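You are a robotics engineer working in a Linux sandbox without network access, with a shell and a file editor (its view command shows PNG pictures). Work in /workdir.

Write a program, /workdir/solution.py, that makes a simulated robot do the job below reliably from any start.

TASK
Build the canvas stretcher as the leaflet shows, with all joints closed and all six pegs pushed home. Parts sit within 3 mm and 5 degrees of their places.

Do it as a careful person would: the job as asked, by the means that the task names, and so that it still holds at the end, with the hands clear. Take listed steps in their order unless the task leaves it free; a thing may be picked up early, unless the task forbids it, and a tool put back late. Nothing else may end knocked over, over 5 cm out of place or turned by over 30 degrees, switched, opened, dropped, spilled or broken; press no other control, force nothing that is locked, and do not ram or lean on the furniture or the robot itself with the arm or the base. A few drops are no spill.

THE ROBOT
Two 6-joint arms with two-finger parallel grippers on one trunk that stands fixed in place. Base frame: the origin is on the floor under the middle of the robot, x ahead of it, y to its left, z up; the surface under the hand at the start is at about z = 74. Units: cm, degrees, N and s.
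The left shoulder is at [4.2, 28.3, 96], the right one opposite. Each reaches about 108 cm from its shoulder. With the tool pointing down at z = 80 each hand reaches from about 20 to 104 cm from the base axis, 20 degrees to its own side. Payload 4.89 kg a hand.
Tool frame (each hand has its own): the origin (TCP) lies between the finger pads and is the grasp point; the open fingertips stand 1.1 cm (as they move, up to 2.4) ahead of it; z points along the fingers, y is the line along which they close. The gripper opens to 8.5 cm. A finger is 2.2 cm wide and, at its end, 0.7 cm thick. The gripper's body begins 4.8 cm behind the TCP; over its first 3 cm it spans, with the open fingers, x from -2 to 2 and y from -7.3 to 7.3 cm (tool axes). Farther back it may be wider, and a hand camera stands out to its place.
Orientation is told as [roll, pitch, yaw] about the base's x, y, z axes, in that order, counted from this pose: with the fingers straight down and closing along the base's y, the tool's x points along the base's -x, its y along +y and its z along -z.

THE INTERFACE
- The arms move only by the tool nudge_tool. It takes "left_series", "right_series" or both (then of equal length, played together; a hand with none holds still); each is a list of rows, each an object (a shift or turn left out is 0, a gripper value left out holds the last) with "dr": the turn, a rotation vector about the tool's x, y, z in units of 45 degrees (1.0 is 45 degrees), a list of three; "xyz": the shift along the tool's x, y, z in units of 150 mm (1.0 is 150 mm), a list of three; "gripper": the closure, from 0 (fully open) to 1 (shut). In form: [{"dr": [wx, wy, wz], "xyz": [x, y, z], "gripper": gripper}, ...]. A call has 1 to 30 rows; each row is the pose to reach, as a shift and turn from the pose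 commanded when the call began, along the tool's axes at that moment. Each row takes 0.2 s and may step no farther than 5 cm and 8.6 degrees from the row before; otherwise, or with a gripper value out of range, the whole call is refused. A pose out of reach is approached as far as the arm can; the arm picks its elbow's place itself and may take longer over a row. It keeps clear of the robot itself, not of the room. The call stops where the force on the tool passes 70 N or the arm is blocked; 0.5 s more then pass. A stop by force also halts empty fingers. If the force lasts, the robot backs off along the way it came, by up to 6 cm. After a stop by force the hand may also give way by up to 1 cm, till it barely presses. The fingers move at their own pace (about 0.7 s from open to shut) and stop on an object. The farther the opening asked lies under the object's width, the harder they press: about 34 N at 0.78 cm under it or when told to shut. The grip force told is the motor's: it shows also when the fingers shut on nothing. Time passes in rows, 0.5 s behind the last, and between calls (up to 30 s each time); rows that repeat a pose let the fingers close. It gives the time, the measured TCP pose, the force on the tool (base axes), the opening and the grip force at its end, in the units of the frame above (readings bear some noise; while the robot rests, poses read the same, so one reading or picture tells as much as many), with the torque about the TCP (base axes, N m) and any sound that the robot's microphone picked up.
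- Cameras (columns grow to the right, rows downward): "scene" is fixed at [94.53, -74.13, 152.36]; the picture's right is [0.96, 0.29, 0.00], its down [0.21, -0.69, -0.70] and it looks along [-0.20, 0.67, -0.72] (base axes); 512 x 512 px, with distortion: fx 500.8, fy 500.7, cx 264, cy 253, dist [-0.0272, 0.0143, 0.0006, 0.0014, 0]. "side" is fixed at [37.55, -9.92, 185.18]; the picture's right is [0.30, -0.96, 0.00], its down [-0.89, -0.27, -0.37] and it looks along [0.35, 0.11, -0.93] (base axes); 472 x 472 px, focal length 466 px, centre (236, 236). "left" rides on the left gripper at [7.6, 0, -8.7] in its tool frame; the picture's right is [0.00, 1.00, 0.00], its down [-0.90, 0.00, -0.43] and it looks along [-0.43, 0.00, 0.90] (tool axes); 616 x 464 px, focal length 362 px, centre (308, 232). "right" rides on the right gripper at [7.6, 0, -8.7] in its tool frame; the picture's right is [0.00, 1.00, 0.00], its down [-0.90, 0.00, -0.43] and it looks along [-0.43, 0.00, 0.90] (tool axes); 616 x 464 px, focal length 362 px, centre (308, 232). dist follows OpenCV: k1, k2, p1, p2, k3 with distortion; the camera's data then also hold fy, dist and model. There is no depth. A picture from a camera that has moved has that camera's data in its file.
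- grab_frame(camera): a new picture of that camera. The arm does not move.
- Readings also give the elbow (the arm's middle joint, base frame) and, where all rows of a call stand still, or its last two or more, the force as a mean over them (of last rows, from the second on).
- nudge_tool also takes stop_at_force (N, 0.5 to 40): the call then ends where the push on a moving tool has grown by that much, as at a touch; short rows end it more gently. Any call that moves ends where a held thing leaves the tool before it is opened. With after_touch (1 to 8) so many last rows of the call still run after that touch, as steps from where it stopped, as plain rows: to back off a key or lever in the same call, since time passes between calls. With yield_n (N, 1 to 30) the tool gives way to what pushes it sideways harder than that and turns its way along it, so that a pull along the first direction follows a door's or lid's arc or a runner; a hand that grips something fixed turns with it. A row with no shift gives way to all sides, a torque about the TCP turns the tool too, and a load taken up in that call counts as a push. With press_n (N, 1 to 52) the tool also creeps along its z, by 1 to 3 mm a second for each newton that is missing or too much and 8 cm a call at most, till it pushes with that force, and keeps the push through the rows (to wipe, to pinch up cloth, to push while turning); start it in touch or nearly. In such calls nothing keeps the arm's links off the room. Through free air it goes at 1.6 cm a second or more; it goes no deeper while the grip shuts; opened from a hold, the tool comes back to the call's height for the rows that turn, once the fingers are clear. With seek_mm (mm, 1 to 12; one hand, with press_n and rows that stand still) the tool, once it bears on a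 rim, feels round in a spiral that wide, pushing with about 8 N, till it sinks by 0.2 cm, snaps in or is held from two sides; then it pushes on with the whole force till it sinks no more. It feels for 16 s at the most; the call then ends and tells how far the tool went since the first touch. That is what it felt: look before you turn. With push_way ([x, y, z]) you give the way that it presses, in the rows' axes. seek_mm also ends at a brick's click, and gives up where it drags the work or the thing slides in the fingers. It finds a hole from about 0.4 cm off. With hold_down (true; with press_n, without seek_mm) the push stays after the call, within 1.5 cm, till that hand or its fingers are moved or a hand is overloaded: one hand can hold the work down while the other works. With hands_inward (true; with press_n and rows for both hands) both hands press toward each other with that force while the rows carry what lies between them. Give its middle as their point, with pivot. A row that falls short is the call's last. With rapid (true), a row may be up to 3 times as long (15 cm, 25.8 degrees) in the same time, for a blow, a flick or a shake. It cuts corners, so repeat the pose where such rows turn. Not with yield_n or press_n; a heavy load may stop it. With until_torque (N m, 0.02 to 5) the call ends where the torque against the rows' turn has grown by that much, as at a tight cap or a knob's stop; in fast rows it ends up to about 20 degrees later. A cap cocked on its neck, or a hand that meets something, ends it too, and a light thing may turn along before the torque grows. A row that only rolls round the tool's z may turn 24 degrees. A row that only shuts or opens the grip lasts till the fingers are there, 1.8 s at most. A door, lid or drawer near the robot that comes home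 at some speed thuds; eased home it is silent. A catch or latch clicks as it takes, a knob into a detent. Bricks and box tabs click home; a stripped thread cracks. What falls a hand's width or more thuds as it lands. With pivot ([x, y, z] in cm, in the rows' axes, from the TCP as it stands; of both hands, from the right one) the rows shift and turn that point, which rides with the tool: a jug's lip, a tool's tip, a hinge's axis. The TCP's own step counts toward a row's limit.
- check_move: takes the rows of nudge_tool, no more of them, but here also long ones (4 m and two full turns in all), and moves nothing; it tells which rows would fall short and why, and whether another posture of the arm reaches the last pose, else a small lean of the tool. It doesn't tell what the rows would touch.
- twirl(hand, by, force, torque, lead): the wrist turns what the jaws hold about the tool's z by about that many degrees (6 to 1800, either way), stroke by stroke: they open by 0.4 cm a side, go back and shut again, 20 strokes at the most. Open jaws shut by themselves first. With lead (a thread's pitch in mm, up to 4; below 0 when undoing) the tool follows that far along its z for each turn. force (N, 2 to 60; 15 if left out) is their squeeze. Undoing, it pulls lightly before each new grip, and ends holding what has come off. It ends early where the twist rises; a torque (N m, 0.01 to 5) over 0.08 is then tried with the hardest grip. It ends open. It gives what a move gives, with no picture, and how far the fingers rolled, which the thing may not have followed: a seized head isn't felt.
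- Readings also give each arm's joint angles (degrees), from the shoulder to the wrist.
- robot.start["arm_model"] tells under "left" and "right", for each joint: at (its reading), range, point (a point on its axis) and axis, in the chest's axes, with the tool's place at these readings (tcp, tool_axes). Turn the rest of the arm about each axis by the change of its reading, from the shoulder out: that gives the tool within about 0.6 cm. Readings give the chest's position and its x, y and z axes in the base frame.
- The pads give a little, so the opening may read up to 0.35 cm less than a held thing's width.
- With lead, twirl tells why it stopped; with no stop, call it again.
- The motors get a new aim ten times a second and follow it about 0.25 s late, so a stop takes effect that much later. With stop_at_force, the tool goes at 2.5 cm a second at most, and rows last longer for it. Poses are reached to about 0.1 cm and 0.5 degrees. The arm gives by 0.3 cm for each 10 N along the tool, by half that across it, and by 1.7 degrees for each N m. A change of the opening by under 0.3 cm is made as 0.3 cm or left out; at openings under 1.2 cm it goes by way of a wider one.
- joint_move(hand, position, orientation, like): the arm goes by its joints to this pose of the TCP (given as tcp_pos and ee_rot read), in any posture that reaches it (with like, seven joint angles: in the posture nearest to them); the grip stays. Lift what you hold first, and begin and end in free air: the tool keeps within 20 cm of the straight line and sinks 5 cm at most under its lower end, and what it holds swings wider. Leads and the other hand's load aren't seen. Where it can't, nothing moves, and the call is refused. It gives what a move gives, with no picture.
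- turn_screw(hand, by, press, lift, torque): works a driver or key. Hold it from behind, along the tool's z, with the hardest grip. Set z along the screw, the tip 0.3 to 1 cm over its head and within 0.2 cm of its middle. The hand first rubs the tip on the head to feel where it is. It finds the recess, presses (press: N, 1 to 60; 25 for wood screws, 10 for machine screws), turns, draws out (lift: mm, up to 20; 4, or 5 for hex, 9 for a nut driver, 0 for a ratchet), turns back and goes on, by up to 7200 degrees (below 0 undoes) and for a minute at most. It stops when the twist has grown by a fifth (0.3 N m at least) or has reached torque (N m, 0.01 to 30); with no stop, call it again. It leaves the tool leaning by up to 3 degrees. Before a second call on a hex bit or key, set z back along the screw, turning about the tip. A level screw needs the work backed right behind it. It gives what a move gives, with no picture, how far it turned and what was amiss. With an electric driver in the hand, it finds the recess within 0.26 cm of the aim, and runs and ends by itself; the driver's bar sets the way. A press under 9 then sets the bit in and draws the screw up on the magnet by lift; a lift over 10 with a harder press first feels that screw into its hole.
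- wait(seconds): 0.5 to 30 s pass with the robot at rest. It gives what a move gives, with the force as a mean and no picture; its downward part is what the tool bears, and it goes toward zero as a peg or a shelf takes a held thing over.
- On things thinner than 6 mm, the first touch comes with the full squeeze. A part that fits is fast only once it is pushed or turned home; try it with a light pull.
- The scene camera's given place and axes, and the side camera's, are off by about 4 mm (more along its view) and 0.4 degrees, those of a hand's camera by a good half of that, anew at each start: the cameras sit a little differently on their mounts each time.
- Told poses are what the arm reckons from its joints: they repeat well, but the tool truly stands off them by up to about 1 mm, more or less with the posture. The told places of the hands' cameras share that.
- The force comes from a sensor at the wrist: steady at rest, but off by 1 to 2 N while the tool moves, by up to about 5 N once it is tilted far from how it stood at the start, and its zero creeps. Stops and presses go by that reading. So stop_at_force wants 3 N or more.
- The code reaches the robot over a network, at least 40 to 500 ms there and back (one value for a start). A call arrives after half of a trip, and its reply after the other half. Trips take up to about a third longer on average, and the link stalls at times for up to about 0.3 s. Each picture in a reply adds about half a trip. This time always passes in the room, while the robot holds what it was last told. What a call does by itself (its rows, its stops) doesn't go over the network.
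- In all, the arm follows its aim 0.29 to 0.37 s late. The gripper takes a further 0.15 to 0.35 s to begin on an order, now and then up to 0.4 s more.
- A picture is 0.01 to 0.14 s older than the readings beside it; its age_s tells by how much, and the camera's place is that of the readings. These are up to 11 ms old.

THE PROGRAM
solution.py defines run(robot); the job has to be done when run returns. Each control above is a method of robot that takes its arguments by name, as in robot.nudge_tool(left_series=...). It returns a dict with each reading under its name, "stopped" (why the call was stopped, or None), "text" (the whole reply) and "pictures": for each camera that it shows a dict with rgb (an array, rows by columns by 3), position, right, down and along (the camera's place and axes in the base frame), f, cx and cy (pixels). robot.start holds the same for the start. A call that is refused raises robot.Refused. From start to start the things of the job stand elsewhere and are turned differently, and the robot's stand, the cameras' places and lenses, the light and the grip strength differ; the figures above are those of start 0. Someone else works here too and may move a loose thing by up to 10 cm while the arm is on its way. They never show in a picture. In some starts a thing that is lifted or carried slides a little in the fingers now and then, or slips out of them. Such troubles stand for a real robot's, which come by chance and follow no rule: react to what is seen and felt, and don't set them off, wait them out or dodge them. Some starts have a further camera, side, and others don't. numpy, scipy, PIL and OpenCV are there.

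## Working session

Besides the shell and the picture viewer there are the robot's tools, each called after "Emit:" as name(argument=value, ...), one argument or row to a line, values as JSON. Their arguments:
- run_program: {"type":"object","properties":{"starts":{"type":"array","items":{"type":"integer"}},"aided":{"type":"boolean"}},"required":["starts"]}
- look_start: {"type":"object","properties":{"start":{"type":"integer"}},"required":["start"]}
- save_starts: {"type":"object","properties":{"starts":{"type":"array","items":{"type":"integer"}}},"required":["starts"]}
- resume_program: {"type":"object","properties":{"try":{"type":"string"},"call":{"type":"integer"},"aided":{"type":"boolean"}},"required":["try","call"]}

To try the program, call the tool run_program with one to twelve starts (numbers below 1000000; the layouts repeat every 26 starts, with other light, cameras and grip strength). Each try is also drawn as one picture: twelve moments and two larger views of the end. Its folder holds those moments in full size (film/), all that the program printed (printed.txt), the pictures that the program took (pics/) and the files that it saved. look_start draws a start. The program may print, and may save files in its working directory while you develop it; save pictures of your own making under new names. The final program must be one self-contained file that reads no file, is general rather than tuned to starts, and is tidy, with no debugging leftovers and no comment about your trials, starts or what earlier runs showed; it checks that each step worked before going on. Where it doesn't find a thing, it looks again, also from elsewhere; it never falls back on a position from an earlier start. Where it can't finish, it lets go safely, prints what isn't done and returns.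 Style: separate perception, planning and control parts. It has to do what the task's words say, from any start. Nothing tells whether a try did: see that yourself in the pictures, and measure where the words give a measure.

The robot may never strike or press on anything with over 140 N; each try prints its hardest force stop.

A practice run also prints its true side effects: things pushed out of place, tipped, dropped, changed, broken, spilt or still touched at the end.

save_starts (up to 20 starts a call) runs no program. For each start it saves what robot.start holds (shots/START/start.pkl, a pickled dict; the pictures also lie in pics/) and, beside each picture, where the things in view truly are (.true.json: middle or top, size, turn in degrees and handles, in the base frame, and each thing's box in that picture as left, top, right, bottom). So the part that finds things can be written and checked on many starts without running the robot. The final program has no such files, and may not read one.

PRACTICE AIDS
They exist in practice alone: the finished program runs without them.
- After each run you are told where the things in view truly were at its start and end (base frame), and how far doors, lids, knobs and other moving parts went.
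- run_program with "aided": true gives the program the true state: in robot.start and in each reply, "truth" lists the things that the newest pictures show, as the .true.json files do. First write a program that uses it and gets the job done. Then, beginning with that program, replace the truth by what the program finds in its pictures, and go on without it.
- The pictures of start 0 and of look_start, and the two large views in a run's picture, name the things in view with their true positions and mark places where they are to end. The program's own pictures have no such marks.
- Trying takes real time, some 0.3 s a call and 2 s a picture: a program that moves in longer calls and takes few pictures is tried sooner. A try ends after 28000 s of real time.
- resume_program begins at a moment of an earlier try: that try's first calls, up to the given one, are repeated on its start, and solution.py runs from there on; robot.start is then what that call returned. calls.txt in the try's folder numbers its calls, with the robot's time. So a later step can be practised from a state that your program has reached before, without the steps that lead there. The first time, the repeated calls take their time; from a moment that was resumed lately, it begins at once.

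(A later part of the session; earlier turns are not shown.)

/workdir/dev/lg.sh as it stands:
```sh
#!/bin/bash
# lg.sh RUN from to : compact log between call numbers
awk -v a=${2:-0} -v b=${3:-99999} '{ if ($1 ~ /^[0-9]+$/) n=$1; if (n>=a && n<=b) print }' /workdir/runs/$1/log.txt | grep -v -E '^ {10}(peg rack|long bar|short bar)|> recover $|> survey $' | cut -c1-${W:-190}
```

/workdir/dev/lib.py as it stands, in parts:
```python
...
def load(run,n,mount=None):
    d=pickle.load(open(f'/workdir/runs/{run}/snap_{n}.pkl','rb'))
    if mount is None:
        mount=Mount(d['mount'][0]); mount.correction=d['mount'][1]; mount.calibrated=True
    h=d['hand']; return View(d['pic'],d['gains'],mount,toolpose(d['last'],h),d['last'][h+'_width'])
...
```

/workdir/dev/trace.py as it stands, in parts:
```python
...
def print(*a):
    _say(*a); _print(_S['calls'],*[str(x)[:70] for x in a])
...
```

Emit:
run_program(
  starts=[112,109,110,121,117,107,111,105],
  aided=true,
)

```text
start 112: the program ran to its end; ended at 630 s after 288 calls; force stops 1, the hardest at 70 N; side effects: none; picture: runs/032_start112/film.png
truly, at the start (base frame, cm): long stretcher bar middle [73.2, -12.8, 75.8], turned 50.0 degrees; short stretcher bar middle [67.2, 27.0, 75.8], turned -119.0 degrees; short stretcher bar middle [79.0, 29.0, 75.8], turned -90.0 degrees; short stretcher bar middle [88.5, 37.9, 75.8], turned -99.0 degrees; stretcher peg middle [91.8, -31.6, 76.3], turned 38.0 degrees; stretcher peg middle [92.4, -10.0, 76.3], turned 124.0 degrees; stretcher peg middle [94.8, -14.2, 76.3], turned -64.0 degrees; stretcher peg middle [63.9, -29.9, 76.3], turned -15.0 degrees; stretcher peg middle [95.9, -26.7, 75.4], turned -73.0 degrees; stretcher peg middle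 [77.3, -28.9, 76.3], turned 126.0 degrees; long stretcher bar middle [79.0, 10.0, 75.8], turned -90.0 degrees; stretcher work board middle [79.0, -1.0, 75.3], turned -90.0 degrees
truly, at the end (base frame, cm): long stretcher bar middle [71.4, -13.8, 75.8], turned 48.0 degrees; short stretcher bar middle [66.9, 26.7, 75.8], turned -119.0 degrees; short stretcher bar middle [78.6, 28.3, 75.8], turned -91.0 degrees; short stretcher bar middle [88.3, 37.1, 75.8], turned -99.0 degrees; stretcher peg middle [78.1, -51.1, 74.7], turned -131.0 degrees; stretcher peg middle [83.5, -36.6, 76.4], turned 90.0 degrees; stretcher peg middle [72.5, -36.6, 77.3], turned -98.0 degrees; stretcher peg middle [71.4, -41.4, 76.4], turned 88.0 degrees; stretcher peg middle [77.4, -41.5, 76.4], turned 178.0 degrees; stretcher peg middle [77.4, -36.6, 76.4], turned -151.0 degrees; long stretcher bar middle [78.3, 8.6, 75.8], turned -92.0 degrees; stretcher work board middle [78.0, -2.0, 75.3], turned -91.0 degrees; stretcher leaflet middle [110.9, 0.1, 87.3], turned -90.0 degrees
{'A': 36, 'B': 19} [('A', 36, None, 'stopped in row 3 (right hand): the force', False), 'things are not where they were', 'a peg is not seen where it sho', 'a peg is not seen where it sho', 'a peg is not seen where it sho', 'a peg is not seen where it sho']

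start 109: the program ran to its end; ended at 577 s after 315 calls; force stops 0; side effects: stretcher peg on the floor; stretcher peg on the floor; picture: runs/032_start109/film.png
truly, at the start (base frame, cm): long stretcher bar middle [79.0, -30.0, 75.8], turned -90.0 degrees; short stretcher bar middle [69.0, 24.0, 75.8], turned -90.0 degrees; short stretcher bar middle [78.1, 21.7, 75.8], turned -69.0 degrees; short stretcher bar middle [94.2, 34.4, 75.8], turned -64.0 degrees; stretcher peg middle [67.9, -25.1, 76.3], turned -89.0 degrees; stretcher peg middle [95.6, -36.4, 75.4], turned -16.0 degrees; stretcher peg middle [92.8, -11.5, 76.3], turned 15.0 degrees; stretcher peg middle [91.1, -26.2, 76.3], turned -162.0 degrees; stretcher peg middle [81.2, -51.0, 75.4], turned -33.0 degrees; stretcher peg middle [69.5, -46.2, 76.3], turned 117.0 degrees; long stretcher bar middle [73.4, -7.8, 75.8], turned 110.0 degrees; stretcher work board middle [79.0, -6.0, 75.3], turned -90.0 degrees
truly, at the end (base frame, cm): long stretcher bar middle [78.3, -30.2, 75.8], turned -91.0 degrees; short stretcher bar middle [68.9, 23.9, 75.8], turned -90.0 degrees; short stretcher bar middle [77.9, 21.5, 75.8], turned -70.0 degrees; short stretcher bar middle [94.1, 34.1, 75.8], turned -65.0 degrees; stretcher peg middle [90.5, -42.4, 75.6], turned -79.0 degrees; stretcher peg middle [84.2, -40.7, 76.4], turned -118.0 degrees; stretcher peg middle [78.2, -40.7, 76.4], turned -17.0 degrees; stretcher peg middle [78.1, -45.7, 76.4], turned -3.0 degrees; stretcher peg middle [26.2, -47.3, 0.7], turned -70.0 degrees; long stretcher bar middle [73.0, -7.9, 75.8], turned 109.0 degrees; stretcher work board middle [78.5, -6.2, 75.3], turned -91.0 degrees; stretcher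 leaflet middle [108.6, -4.0, 87.3], turned -93.0 degrees
{} ['things are not where they were', 'things are not where they were', 'things are not where they were']

start 110: the program ran to its end; ended at 400 s after 216 calls; force stops 0; side effects: none; picture: runs/032_start110/film.png
truly, at the start (base frame, cm): long stretcher bar middle [86.7, -17.1, 75.8], turned -1.0 degrees; short stretcher bar middle [71.9, 29.5, 75.8], turned 83.0 degrees; short stretcher bar middle [80.1, 34.7, 75.8], turned 90.0 degrees; short stretcher bar middle [94.7, 23.1, 75.8], turned -90.0 degrees; stretcher peg middle [92.7, -37.7, 76.3], turned -160.0 degrees; stretcher peg middle [79.5, -6.6, 76.3], turned 144.0 degrees; stretcher peg middle [72.7, -15.3, 76.3], turned 104.0 degrees; stretcher peg middle [67.7, -18.7, 76.3], turned -12.0 degrees; stretcher peg middle [80.0, -10.7, 76.3], turned 113.0 degrees; stretcher peg middle [72.2, -28.1, 76.3], turned -96.0 degrees; long stretcher bar middle [73.9, 8.9, 75.8], turned -103.0 degrees; stretcher work board middle [79.0, -1.0, 75.3], turned -90.0 degrees
truly, at the end (base frame, cm): long stretcher bar middle [86.7, -17.1, 75.8], turned -1.0 degrees; short stretcher bar middle [71.9, 29.5, 75.8], turned 83.0 degrees; short stretcher bar middle [80.1, 34.7, 75.8], turned 90.0 degrees; short stretcher bar middle [94.7, 23.1, 75.8], turned -90.0 degrees; stretcher peg middle [91.8, -36.1, 75.6], turned 149.0 degrees; stretcher peg middle [85.0, -35.5, 76.4], turned 137.0 degrees; stretcher peg middle [73.0, -35.5, 76.4], turned 89.0 degrees; stretcher peg middle [79.0, -40.5, 76.4], turned -31.0 degrees; stretcher peg middle [79.0, -35.5, 76.4], turned 92.0 degrees; stretcher peg middle [73.0, -40.6,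 76.4], turned -115.0 degrees; long stretcher bar middle [73.9, 8.9, 75.8], turned -104.0 degrees; stretcher work board middle [79.0, -1.0, 75.3], turned -90.0 degrees; stretcher leaflet middle [110.7, -5.0, 87.3], turned -83.0 degrees
{} ['things are not where they were', 'things are not where they were', 'things are not where they were', 'things are not where they were', 'a peg is not seen where it sho', 'things are not where they were']

start 121: the program ran to its end; ended at 1045 s after 478 calls; force stops 1, the hardest at 70 N; side effects: none; picture: runs/032_start121/film.png
truly, at the start (base frame, cm): long stretcher bar middle [79.2, -2.5, 75.8], turned 67.0 degrees; short stretcher bar middle [73.1, 31.1, 75.8], turned -89.0 degrees; short stretcher bar middle [80.9, 30.2, 75.8], turned 86.0 degrees; short stretcher bar middle [93.1, 36.6, 75.8], turned -104.0 degrees; stretcher peg middle [79.2, -15.6, 76.3], turned 55.0 degrees; stretcher peg middle [72.1, -21.4, 76.3], turned 80.0 degrees; stretcher peg middle [62.1, -12.5, 75.4], turned 82.0 degrees; stretcher peg middle [85.8, -17.2, 76.3], turned 29.0 degrees; stretcher peg middle [94.8, -37.4, 76.3], turned 6.0 degrees; stretcher peg middle [91.7, -26.1, 76.3], turned -60.0 degrees; long stretcher bar middle [79.0, 10.0, 75.8], turned -90.0 degrees; stretcher work board middle [79.0, -1.0, 75.3], turned -90.0 degrees
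truly, at the end (base frame, cm): long stretcher bar middle [78.8, -3.8, 75.8], turned 67.0 degrees; short stretcher bar middle [72.8, 29.8, 75.8], turned -89.0 degrees; short stretcher bar middle [80.5, 28.8, 75.8], turned 86.0 degrees; short stretcher bar middle [92.8, 35.0, 75.8], turned -105.0 degrees; stretcher peg middle [77.9, -37.6, 76.4], turned 27.0 degrees; stretcher peg middle [71.8, -42.6, 76.4], turned 72.0 degrees; stretcher peg middle [77.8, -42.6, 76.4], turned -1.0 degrees; stretcher peg middle [71.9, -37.5, 76.4], turned -34.0 degrees; stretcher peg middle [83.8, -40.8, 76.3], turned 66.0 degrees; stretcher peg middle [83.8, -37.2, 77.1], turned 20.0 degrees; long stretcher bar middle [78.6, 8.6, 75.8], turned -89.0 degrees; stretcher work board middle [78.2, -3.1, 75.3], turned -91.0 degrees; stretcher leaflet middle [108.5, -3.4, 87.3], turned -96.0 degrees
{'A': 39, 'B': 18} [('A', 39, None, 'stopped in row 2 (right hand): the force', False), 'a peg is not seen where it sho', 'a peg is not seen where it sho', 'a peg is not seen where it sho', 'things are not where they were']

start 117: the program ran to its end; ended at 1232 s after 407 calls; force stops 1, the hardest at 70 N; side effects: none; picture: runs/032_start117/film.png
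truly, at the start (base frame, cm): long stretcher bar middle [85.9, -16.1, 75.8], turned 9.0 degrees; short stretcher bar middle [66.3, 32.5, 75.8], turned 100.0 degrees; short stretcher bar middle [79.3, 30.3, 75.8], turned -85.0 degrees; short stretcher bar middle [94.0, 29.0, 75.8], turned -55.0 degrees; stretcher peg middle [67.3, -40.8, 76.3], turned -143.0 degrees; stretcher peg middle [74.4, -26.1, 76.3], turned -110.0 degrees; stretcher peg middle [79.3, -21.3, 76.3], turned -69.0 degrees; stretcher peg middle [65.6, -14.1, 76.3], turned -67.0 degrees; stretcher peg middle [80.1, -34.5, 76.3], turned -10.0 degrees; stretcher peg middle [68.5, -17.1, 76.3], turned 144.0 degrees; long stretcher bar middle [79.0, 5.0, 75.8], turned -90.0 degrees; stretcher work board middle [79.0, -6.0, 75.3], turned -90.0 degrees
truly, at the end (base frame, cm): long stretcher bar middle [85.2, -16.6, 75.8], turned 9.0 degrees; short stretcher bar middle [66.1, 32.3, 75.8], turned 98.0 degrees; short stretcher bar middle [79.0, 30.1, 75.8], turned -86.0 degrees; short stretcher bar middle [93.6, 28.2, 75.8], turned -55.0 degrees; stretcher peg middle [99.2, -28.4, 74.7], turned -136.0 degrees; stretcher peg middle [71.5, -46.4, 76.4], turned 148.0 degrees; stretcher peg middle [83.6, -41.6, 76.4], turned -31.0 degrees; stretcher peg middle [77.6, -46.5, 76.4], turned 149.0 degrees; stretcher peg middle [77.6, -41.5, 76.4], turned 60.0 degrees; long stretcher bar middle [78.4, 4.6, 75.8], turned -91.0 degrees; stretcher work board middle [78.1, -7.0, 75.3], turned -91.0 degrees; stretcher leaflet middle [108.8, -7.1, 87.3], turned -89.0 degrees
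{'A': 106, 'B': 44} [('A', 106, None, 'stopped in row 9 (right hand): the force', False), 'things are not where they were', 'things are not where they were', 'a peg is not seen where it sho', 'a peg is not seen where it sho']

start 107: the program crashed; ended at 70 s after 41 calls; force stops 0; side effects: none; picture: runs/032_start107/film.png
truly, at the start (base frame, cm): long stretcher bar middle [78.4, -7.7, 75.8], turned 54.0 degrees; short stretcher bar middle [69.0, 29.0, 75.8], turned -90.0 degrees; short stretcher bar middle [79.0, 29.0, 75.8], turned -90.0 degrees; short stretcher bar middle [86.8, 33.0, 75.8], turned 98.0 degrees; stretcher peg middle [80.0, -44.2, 76.3], turned 90.0 degrees; stretcher peg middle [63.7, -33.8, 76.3], turned -133.0 degrees; stretcher peg middle [93.2, -21.6, 76.3], turned 134.0 degrees; stretcher peg middle [92.1, -29.7, 76.3], turned -178.0 degrees; stretcher peg middle [69.8, -34.5, 76.3], turned 58.0 degrees; stretcher peg middle [82.8, -22.2, 76.3], turned -95.0 degrees; long stretcher bar middle [79.0, 10.0, 75.8], turned -90.0 degrees
truly, at the end (base frame, cm): long stretcher bar middle [78.4, -7.7, 75.8], turned 54.0 degrees; short stretcher bar middle [69.0, 29.0, 75.8], turned -90.0 degrees; short stretcher bar middle [79.0, 29.0, 75.8], turned -90.0 degrees; short stretcher bar middle [86.8, 33.0, 75.8], turned 98.0 degrees; stretcher peg middle [80.0, -44.2, 76.3], turned 90.0 degrees; stretcher peg middle [63.7, -33.8, 76.3], turned -133.0 degrees; stretcher peg middle [93.2, -21.6, 76.3], turned 134.0 degrees; stretcher peg middle [92.1, -29.7, 76.3], turned -178.0 degrees; stretcher peg middle [69.8, -34.5, 76.3], turned 58.0 degrees; stretcher peg middle [82.8, -22.2, 76.3], turned -95.0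 degrees; long stretcher bar middle [79.0, 10.0, 75.8], turned -90.0 degrees; stretcher work board middle [79.0, -1.0, 75.3], turned -90.0 degrees; stretcher leaflet middle [111.9, -0.8, 87.3], turned -101.0 degrees
Traceback (most recent call last):
  File "solution.py", line 2368, in run
    job=Job(robot); w=job.worker; w.set_up(); w.survey()
                                              ~~~~~~~~^^
  File "solution.py", line 1721, in survey
    raise Trouble("not all five bars were found")
<run_path>.Trouble: not all five bars were found

start 111: the program ran to its end; ended at 1154 s after 431 calls; force stops 2, the hardest at 70 N; side effects: none; picture: runs/032_start111/film.png
truly, at the start (base frame, cm): long stretcher bar middle [79.0, -30.0, 75.8], turned -90.0 degrees; short stretcher bar middle [64.4, 20.8, 75.8], turned -102.0 degrees; short stretcher bar middle [79.9, 27.7, 75.8], turned -90.0 degrees; short stretcher bar middle [90.1, 31.4, 75.8], turned 65.0 degrees; stretcher peg middle [90.9, -33.7, 76.3], turned 79.0 degrees; stretcher peg middle [77.6, -13.4, 76.3], turned -71.0 degrees; stretcher peg middle [81.1, -15.8, 76.3], turned -150.0 degrees; stretcher peg middle [93.2, -49.3, 76.3], turned -121.0 degrees; stretcher peg middle [64.0, -24.6, 76.3], turned -60.0 degrees; stretcher peg middle [73.1, -19.5, 76.3], turned -129.0 degrees; long stretcher bar middle [74.3, 2.7, 75.8], turned 78.0 degrees; stretcher work board middle [79.0, -6.0, 75.3], turned -90.0 degrees
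truly, at the end (base frame, cm): long stretcher bar middle [82.0, -30.7, 75.8], turned -86.0 degrees; short stretcher bar middle [65.5, 20.0, 75.8], turned -102.0 degrees; short stretcher bar middle [80.4, 27.6, 75.8], turned -86.0 degrees; short stretcher bar middle [90.6, 31.6, 75.8], turned 68.0 degrees; stretcher peg middle [80.4, -46.2, 76.4], turned -26.0 degrees; stretcher peg middle [82.1, -40.7, 76.4], turned -28.0 degrees; stretcher peg middle [84.1, -34.1, 75.6], turned 33.0 degrees; stretcher peg middle [88.3, -45.4, 76.4], turned 92.0 degrees; stretcher peg middle [76.3, -45.9, 76.4], turned 63.0 degrees; stretcher peg middle [76.2, -35.4, 75.6], turned -23.0 degrees; long stretcher bar middle [75.6, 2.2, 75.8], turned 83.0 degrees; stretcher work board middle [80.8, -6.2, 75.3], turned -88.0 degrees; stretcher leaflet middle [108.6, -11.4, 87.3], turned -85.0 degrees
{'B': 55, 'A': 98} [('B', 7, None, 'stopped in row 3 (right hand): the force', True), ('A', 15, None, None, False), ('A', 98, None, 'stopped in row 8 (right hand): the force', False), 'a peg is not seen where it sho', 'a peg is not seen where it sho', 'a peg is not seen where it sho']

start 105: the program ran to its end; ended at 1964 s after 625 calls; force stops 1, the hardest at 70 N; side effects: none; picture: runs/032_start105/film.png
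truly, at the start (base frame, cm): long stretcher bar middle [79.0, -25.0, 75.8], turned -90.0 degrees; short stretcher bar middle [66.1, 31.4, 75.8], turned -80.0 degrees; short stretcher bar middle [81.1, 36.0, 75.8], turned -92.0 degrees; short stretcher bar middle [93.7, 31.5, 75.8], turned -88.0 degrees; stretcher peg middle [64.4, -18.5, 76.3], turned 163.0 degrees; stretcher peg middle [63.2, -38.5, 76.3], turned 129.0 degrees; stretcher peg middle [68.0, -34.4, 76.3], turned 81.0 degrees; stretcher peg middle [66.6, -41.3, 76.3], turned 88.0 degrees; stretcher peg middle [75.5, -28.8, 76.3], turned 99.0 degrees; stretcher peg middle [86.7, -31.2, 76.3], turned 21.0 degrees; long stretcher bar middle [71.6, -3.5, 75.8], turned 8.0 degrees; stretcher work board middle [79.0, -1.0, 75.3], turned -90.0 degrees
truly, at the end (base frame, cm): long stretcher bar middle [79.1, -26.5, 75.8], turned -92.0 degrees; short stretcher bar middle [66.7, 30.9, 75.8], turned -80.0 degrees; short stretcher bar middle [81.6, 35.6, 75.8], turned -92.0 degrees; short stretcher bar middle [94.2, 29.7, 75.8], turned -89.0 degrees; stretcher peg middle [79.0, -35.3, 76.4], turned 28.0 degrees; stretcher peg middle [71.8, -40.7, 76.4], turned -26.0 degrees; stretcher peg middle [77.9, -40.6, 77.3], turned 129.0 degrees; stretcher peg middle [85.0, -40.3, 76.4], turned 63.0 degrees; stretcher peg middle [98.0, -42.2, 74.7], turned 109.0 degrees; long stretcher bar middle [71.9, -4.9, 75.8], turned 7.0 degrees; stretcher work board middle [79.3, -0.8, 75.3], turned -90.0 degrees; stretcher leaflet middle [111.0, 1.7, 87.3], turned -101.0 degrees
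{'A': 213, 'B': 111} ['things are not where they were', 'the right hand lost what it he', ('B', 111, None, 'stopped in row 8 (right hand): the force', False)]
```

```bash
cd /workdir; ls runs/032_start109/pics | grep png | tr '\n' ' '; echo; ls runs/032_start110/pics | grep png | tr '\n' ' '; cat > dev/pv.py <<'E'
import sys,glob,cv2,numpy as np
run,sc,c=sys.argv[1],float(sys.argv[2]),int(sys.argv[3]); ims=[]
fs=sorted(glob.glob(f'/workdir/runs/{run}/pics/*.png'))
a,b=int(sys.argv[4]),int(sys.argv[5])
for f in fs[a:b]:
    im=cv2.resize(cv2.imread(f),(int(616*sc),int(464*sc)),interpolation=cv2.INTER_AREA); cv2.putText(im,f.split('/')[-1][:-4],(3,14),0,0.45,(0,255,255),1); ims.append(im)
while len(ims)%c: ims.append(ims[0]*0)
cv2.imwrite('/workdir/view/a.png',np.vstack([np.hstack(ims[i:i+c]) for i in range(0,len(ims),c)]))
E
python dev/pv.py 032_start109 0.42 6 30 60
```

```text
000_left.png 000_right.png 000_scene.png 000_side.png 002_right.png 006_right.png 009_right.png 011_right.png 014_right.png 016_right.png 019_right.png 021_right.png 024_right.png 028_left.png 030_left.png 033_left.png 037_right.png 040_right.png 042_right.png 044_right.png 047_right.png 049_right.png 051_right.png 055_left.png 058_left.png 060_left.png 063_left.png 065_left.png 068_left.png 070_left.png 073_left.png 077_right.png 080_right.png 092_right.png 103_right.png 106_right.png 122_right.png 133_right.png 135_right.png 148_right.png 159_right.png 161_right.png 175_right.png 186_right.png 188_right.png 194_left.png 196_left.png 198_left.png 202_right.png 204_right.png 206_right.png 208_right.png 210_right.png 213_right.png 215_right.png 218_right.png 220_right.png 225_left.png 227_left.png 230_left.png 233_right.png 235_right.png 237_right.png 239_right.png 242_right.png 244_right.png 246_right.png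 248_right.png 251_right.png 270_right.png 272_right.png 293_right.png 295_right.png 308_right.png 318_right.png 327_right.png 337_right.png 347_right.png 351_right.png 356_right.png 
000_left.png 000_right.png 000_scene.png 000_side.png 002_right.png 006_right.png 009_right.png 011_right.png 014_right.png 016_right.png 019_right.png 021_right.png 024_right.png 028_left.png 030_left.png 033_left.png 037_right.png 040_right.png 042_right.png 044_right.png 047_right.png 049_right.png 051_right.png 056_left.png 058_left.png 061_left.png 063_left.png 065_left.png 068_left.png 070_left.png 073_left.png 077_right.png 080_right.png 088_right.png 100_right.png 103_right.png 111_right.png 123_right.png 127_right.png 137_right.png 148_right.png 150_right.png 167_right.png 178_right.png 180_right.png 197_right.png 208_right.png 210_right.png 217_right.png 229_right.png 233_right.png 237_right.png 241_right.png 246_right.png 250_right.png 
```

View /workdir/view/a.png

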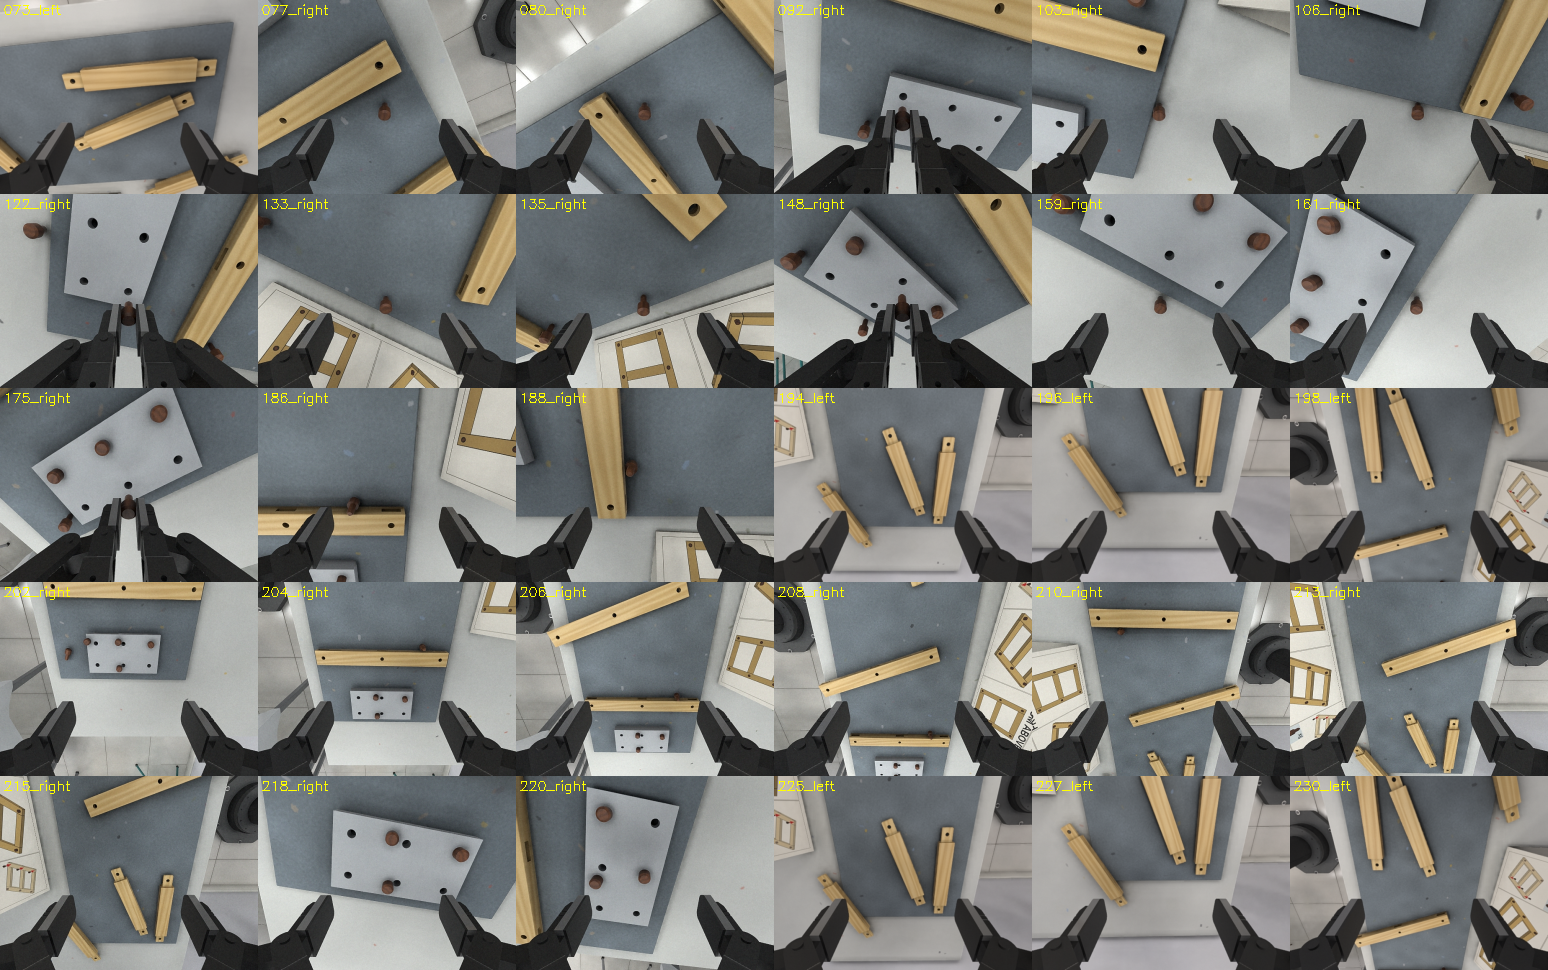

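```bash
cd /workdir; python - <<'E'
import cv2,numpy as np
fs=['175_right','186_right','202_right','218_right','220_right','251_right']
ims=[cv2.resize(cv2.imread(f'runs/032_start109/pics/{f}.png'),None,fx=0.85,fy=0.85) for f in fs]
cv2.imwrite('view/a.png',np.vstack([np.hstack(ims[:3]),np.hstack(ims[3:])]))
E
ls runs/032_start109/pics | grep -v png | tail -5; awk '$1>=140 && $1<=165' runs/032_start109/calls.txt | tr '\n' ';'; for n in 175 186 202 218; do python -c "
import json,glob
for f in glob.glob('runs/032_start109/pics/${n}_right*true*'):
    d=json.load(open(f)); d=d if isinstance(d,list) else d.get('things',d); print($n,[(t['name'][10:14],t['centre'],t['tilt']) for t in d])"; done
```

```text
327_right.json
337_right.json
347_right.json
351_right.json
356_right.json
140 254.6 s nudge_tool;141 255.8 s nudge_tool;142 256.9 s nudge_tool;143 259.2 s nudge_tool;144 260.9 s nudge_tool;145 262.4 s nudge_tool;146 262.5 s grab_frame;147 264.5 s nudge_tool;148 265.7 s nudge_tool;149 266.8 s nudge_tool;150 267.9 s nudge_tool;151 269.0 s nudge_tool;152 274.5 s nudge_tool;153 276.6 s nudge_tool;154 278.3 s nudge_tool;155 280.8 s nudge_tool;156 280.9 s grab_frame;157 284.3 s nudge_tool;158 284.4 s grab_frame;159 286.2 s nudge_tool;160 287.9 s nudge_tool;161 292.7 s nudge_tool;162 296.2 s nudge_tool;163 296.3 s grab_frame;164 297.8 s nudge_tool;165 297.9 s grab_frame;
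```

View /workdir/view/a.png

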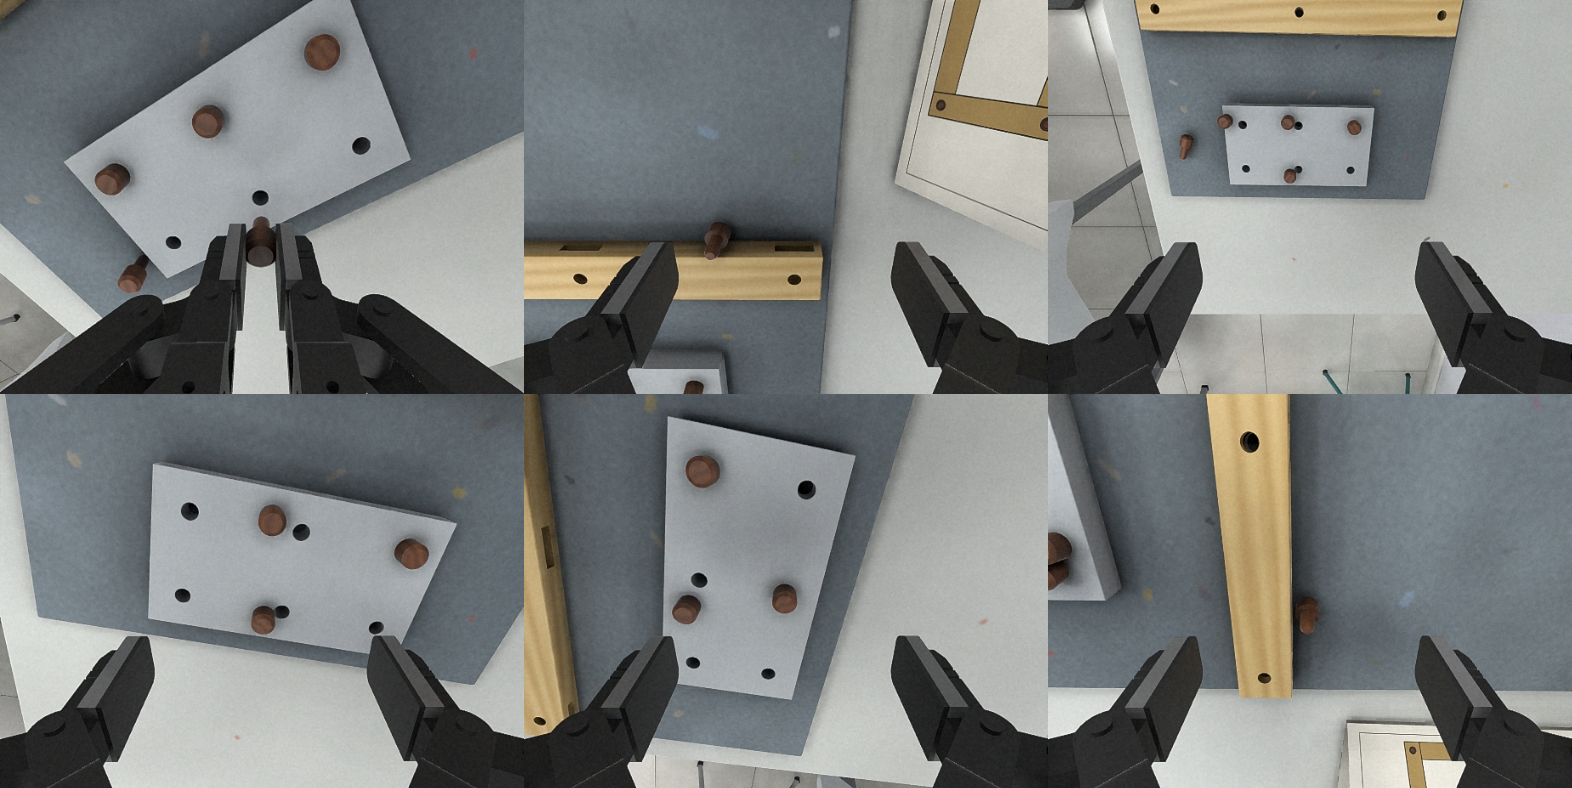

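```bash
cd /workdir; python dev/pv.py 032_start110 0.42 6 31 55; W=200 dev/lg.sh 025_start107 655 790 | cut -c1-200
```

```text
 658   · right {'stop_at_force': 5} stopped in row 18 (rig dF [ 0.3 -0.3  1.8] miss [0.021 0.038 0.54 ] w 0.0 
 658   > press 48 at [ 79.08 -11.15  80.17]
 659     · right {'press_n': 48}  dF [-14.4  -4.4  47.2] miss [ 0.02 -0.02 -0.07] w 0.0 
 659   < press #107 [ 79.1  -11.17  80.1 ] F [-14.8  -5.6  48.8]
 660 > set_peg long bar[ 65.76  -11.231  76.7  ]
 663   < inspect #108 right peg [[ 73.04 -40.53  76.4 ] axis [0. 0. 1.]] 
 675   < take #108 right w 1.39 open 3.0 cost 3.1 at [ 73.   -40.61  79.29] yaw -120 lean 0 F [ 0.1 -1.1  0.7]
 678   held peg #109 tip moved [0.075 0.    0.004] axis [ 0.01 -0.    0.  ]
 686 > press_peg ('second', -1)
 689   · right {'stop_at_force': 5} stopped in row 18 (rig dF [0.  0.3 1. ] miss [-0.041 -0.012  0.56 ] w 0.0 
 689   > press 48 at [ 65.75 -11.24  80.19]
 690     · right {'press_n': 48}  dF [-12.2  -5.2  47.9] miss [ 0.01  0.03 -0.09] w 0.0 
 690   < press #109 [ 65.76 -11.21  80.1 ] F [-12.5  -6.   49. ]
 691 > set_peg long bar[ 92.391 -11.184  76.7  ]
 693 Looking again: a peg is not seen where it should be
 693 > recover w 8.47 
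 717 < survey #120 
          [ 79.2 -11.1  76.5]/0 [ 65.8 -11.1  76.5]/0 [ 85.1 -40.6  76.4]/0 [ 92.7 -31.8  76.5]/0 [ 79.2 -32.   76.5]/0 [ 65.9 -32.   76.5]/0
 717 > set_peg long bar[ 92.451 -11.124  76.7  ]
 719 Looking again: a peg is not seen where it should be
 719 > recover w 8.47 
 743 < survey #131 
          [ 85.1 -40.6  76.4]/0 [ 65.8 -11.2  76.5]/0 [ 79.2 -11.2  76.5]/0 [ 92.7 -31.8  76.5]/0 [ 79.3 -31.9  76.5]/0 [ 65.8 -32.   76.5]/0
 743 > set_peg long bar[ 92.432 -11.126  76.7  ]
 745 Looking again: a peg is not seen where it should be
 745 > recover w 8.47 
 769 < survey #142 
          [ 79.2 -31.8  76.5]/0 [ 85.  -40.6  76.4]/0 [ 79.2 -11.2  76.5]/0 [ 65.9 -31.9  76.5]/0 [ 92.6 -31.8  76.5]/0 [ 65.7 -11.2  76.5]/0
 769 > set_peg long bar[ 92.426 -11.128  76.701]
 771   < inspect #143 right peg [[ 85.   -40.58  76.4 ] axis [-0.  0.  1.]] 
 779   < take #143 right w 1.36 open 3.0 cost 4.6 at [ 84.74 -40.6   79.46] yaw -0 lean 12 F [-0.1 -0.7  0.6]
 782   held peg #144 tip moved [ 0.046  0.025 -0.006] axis [ 0.008  0.    -0.002]
 790 > press_peg ('second', 1)
```

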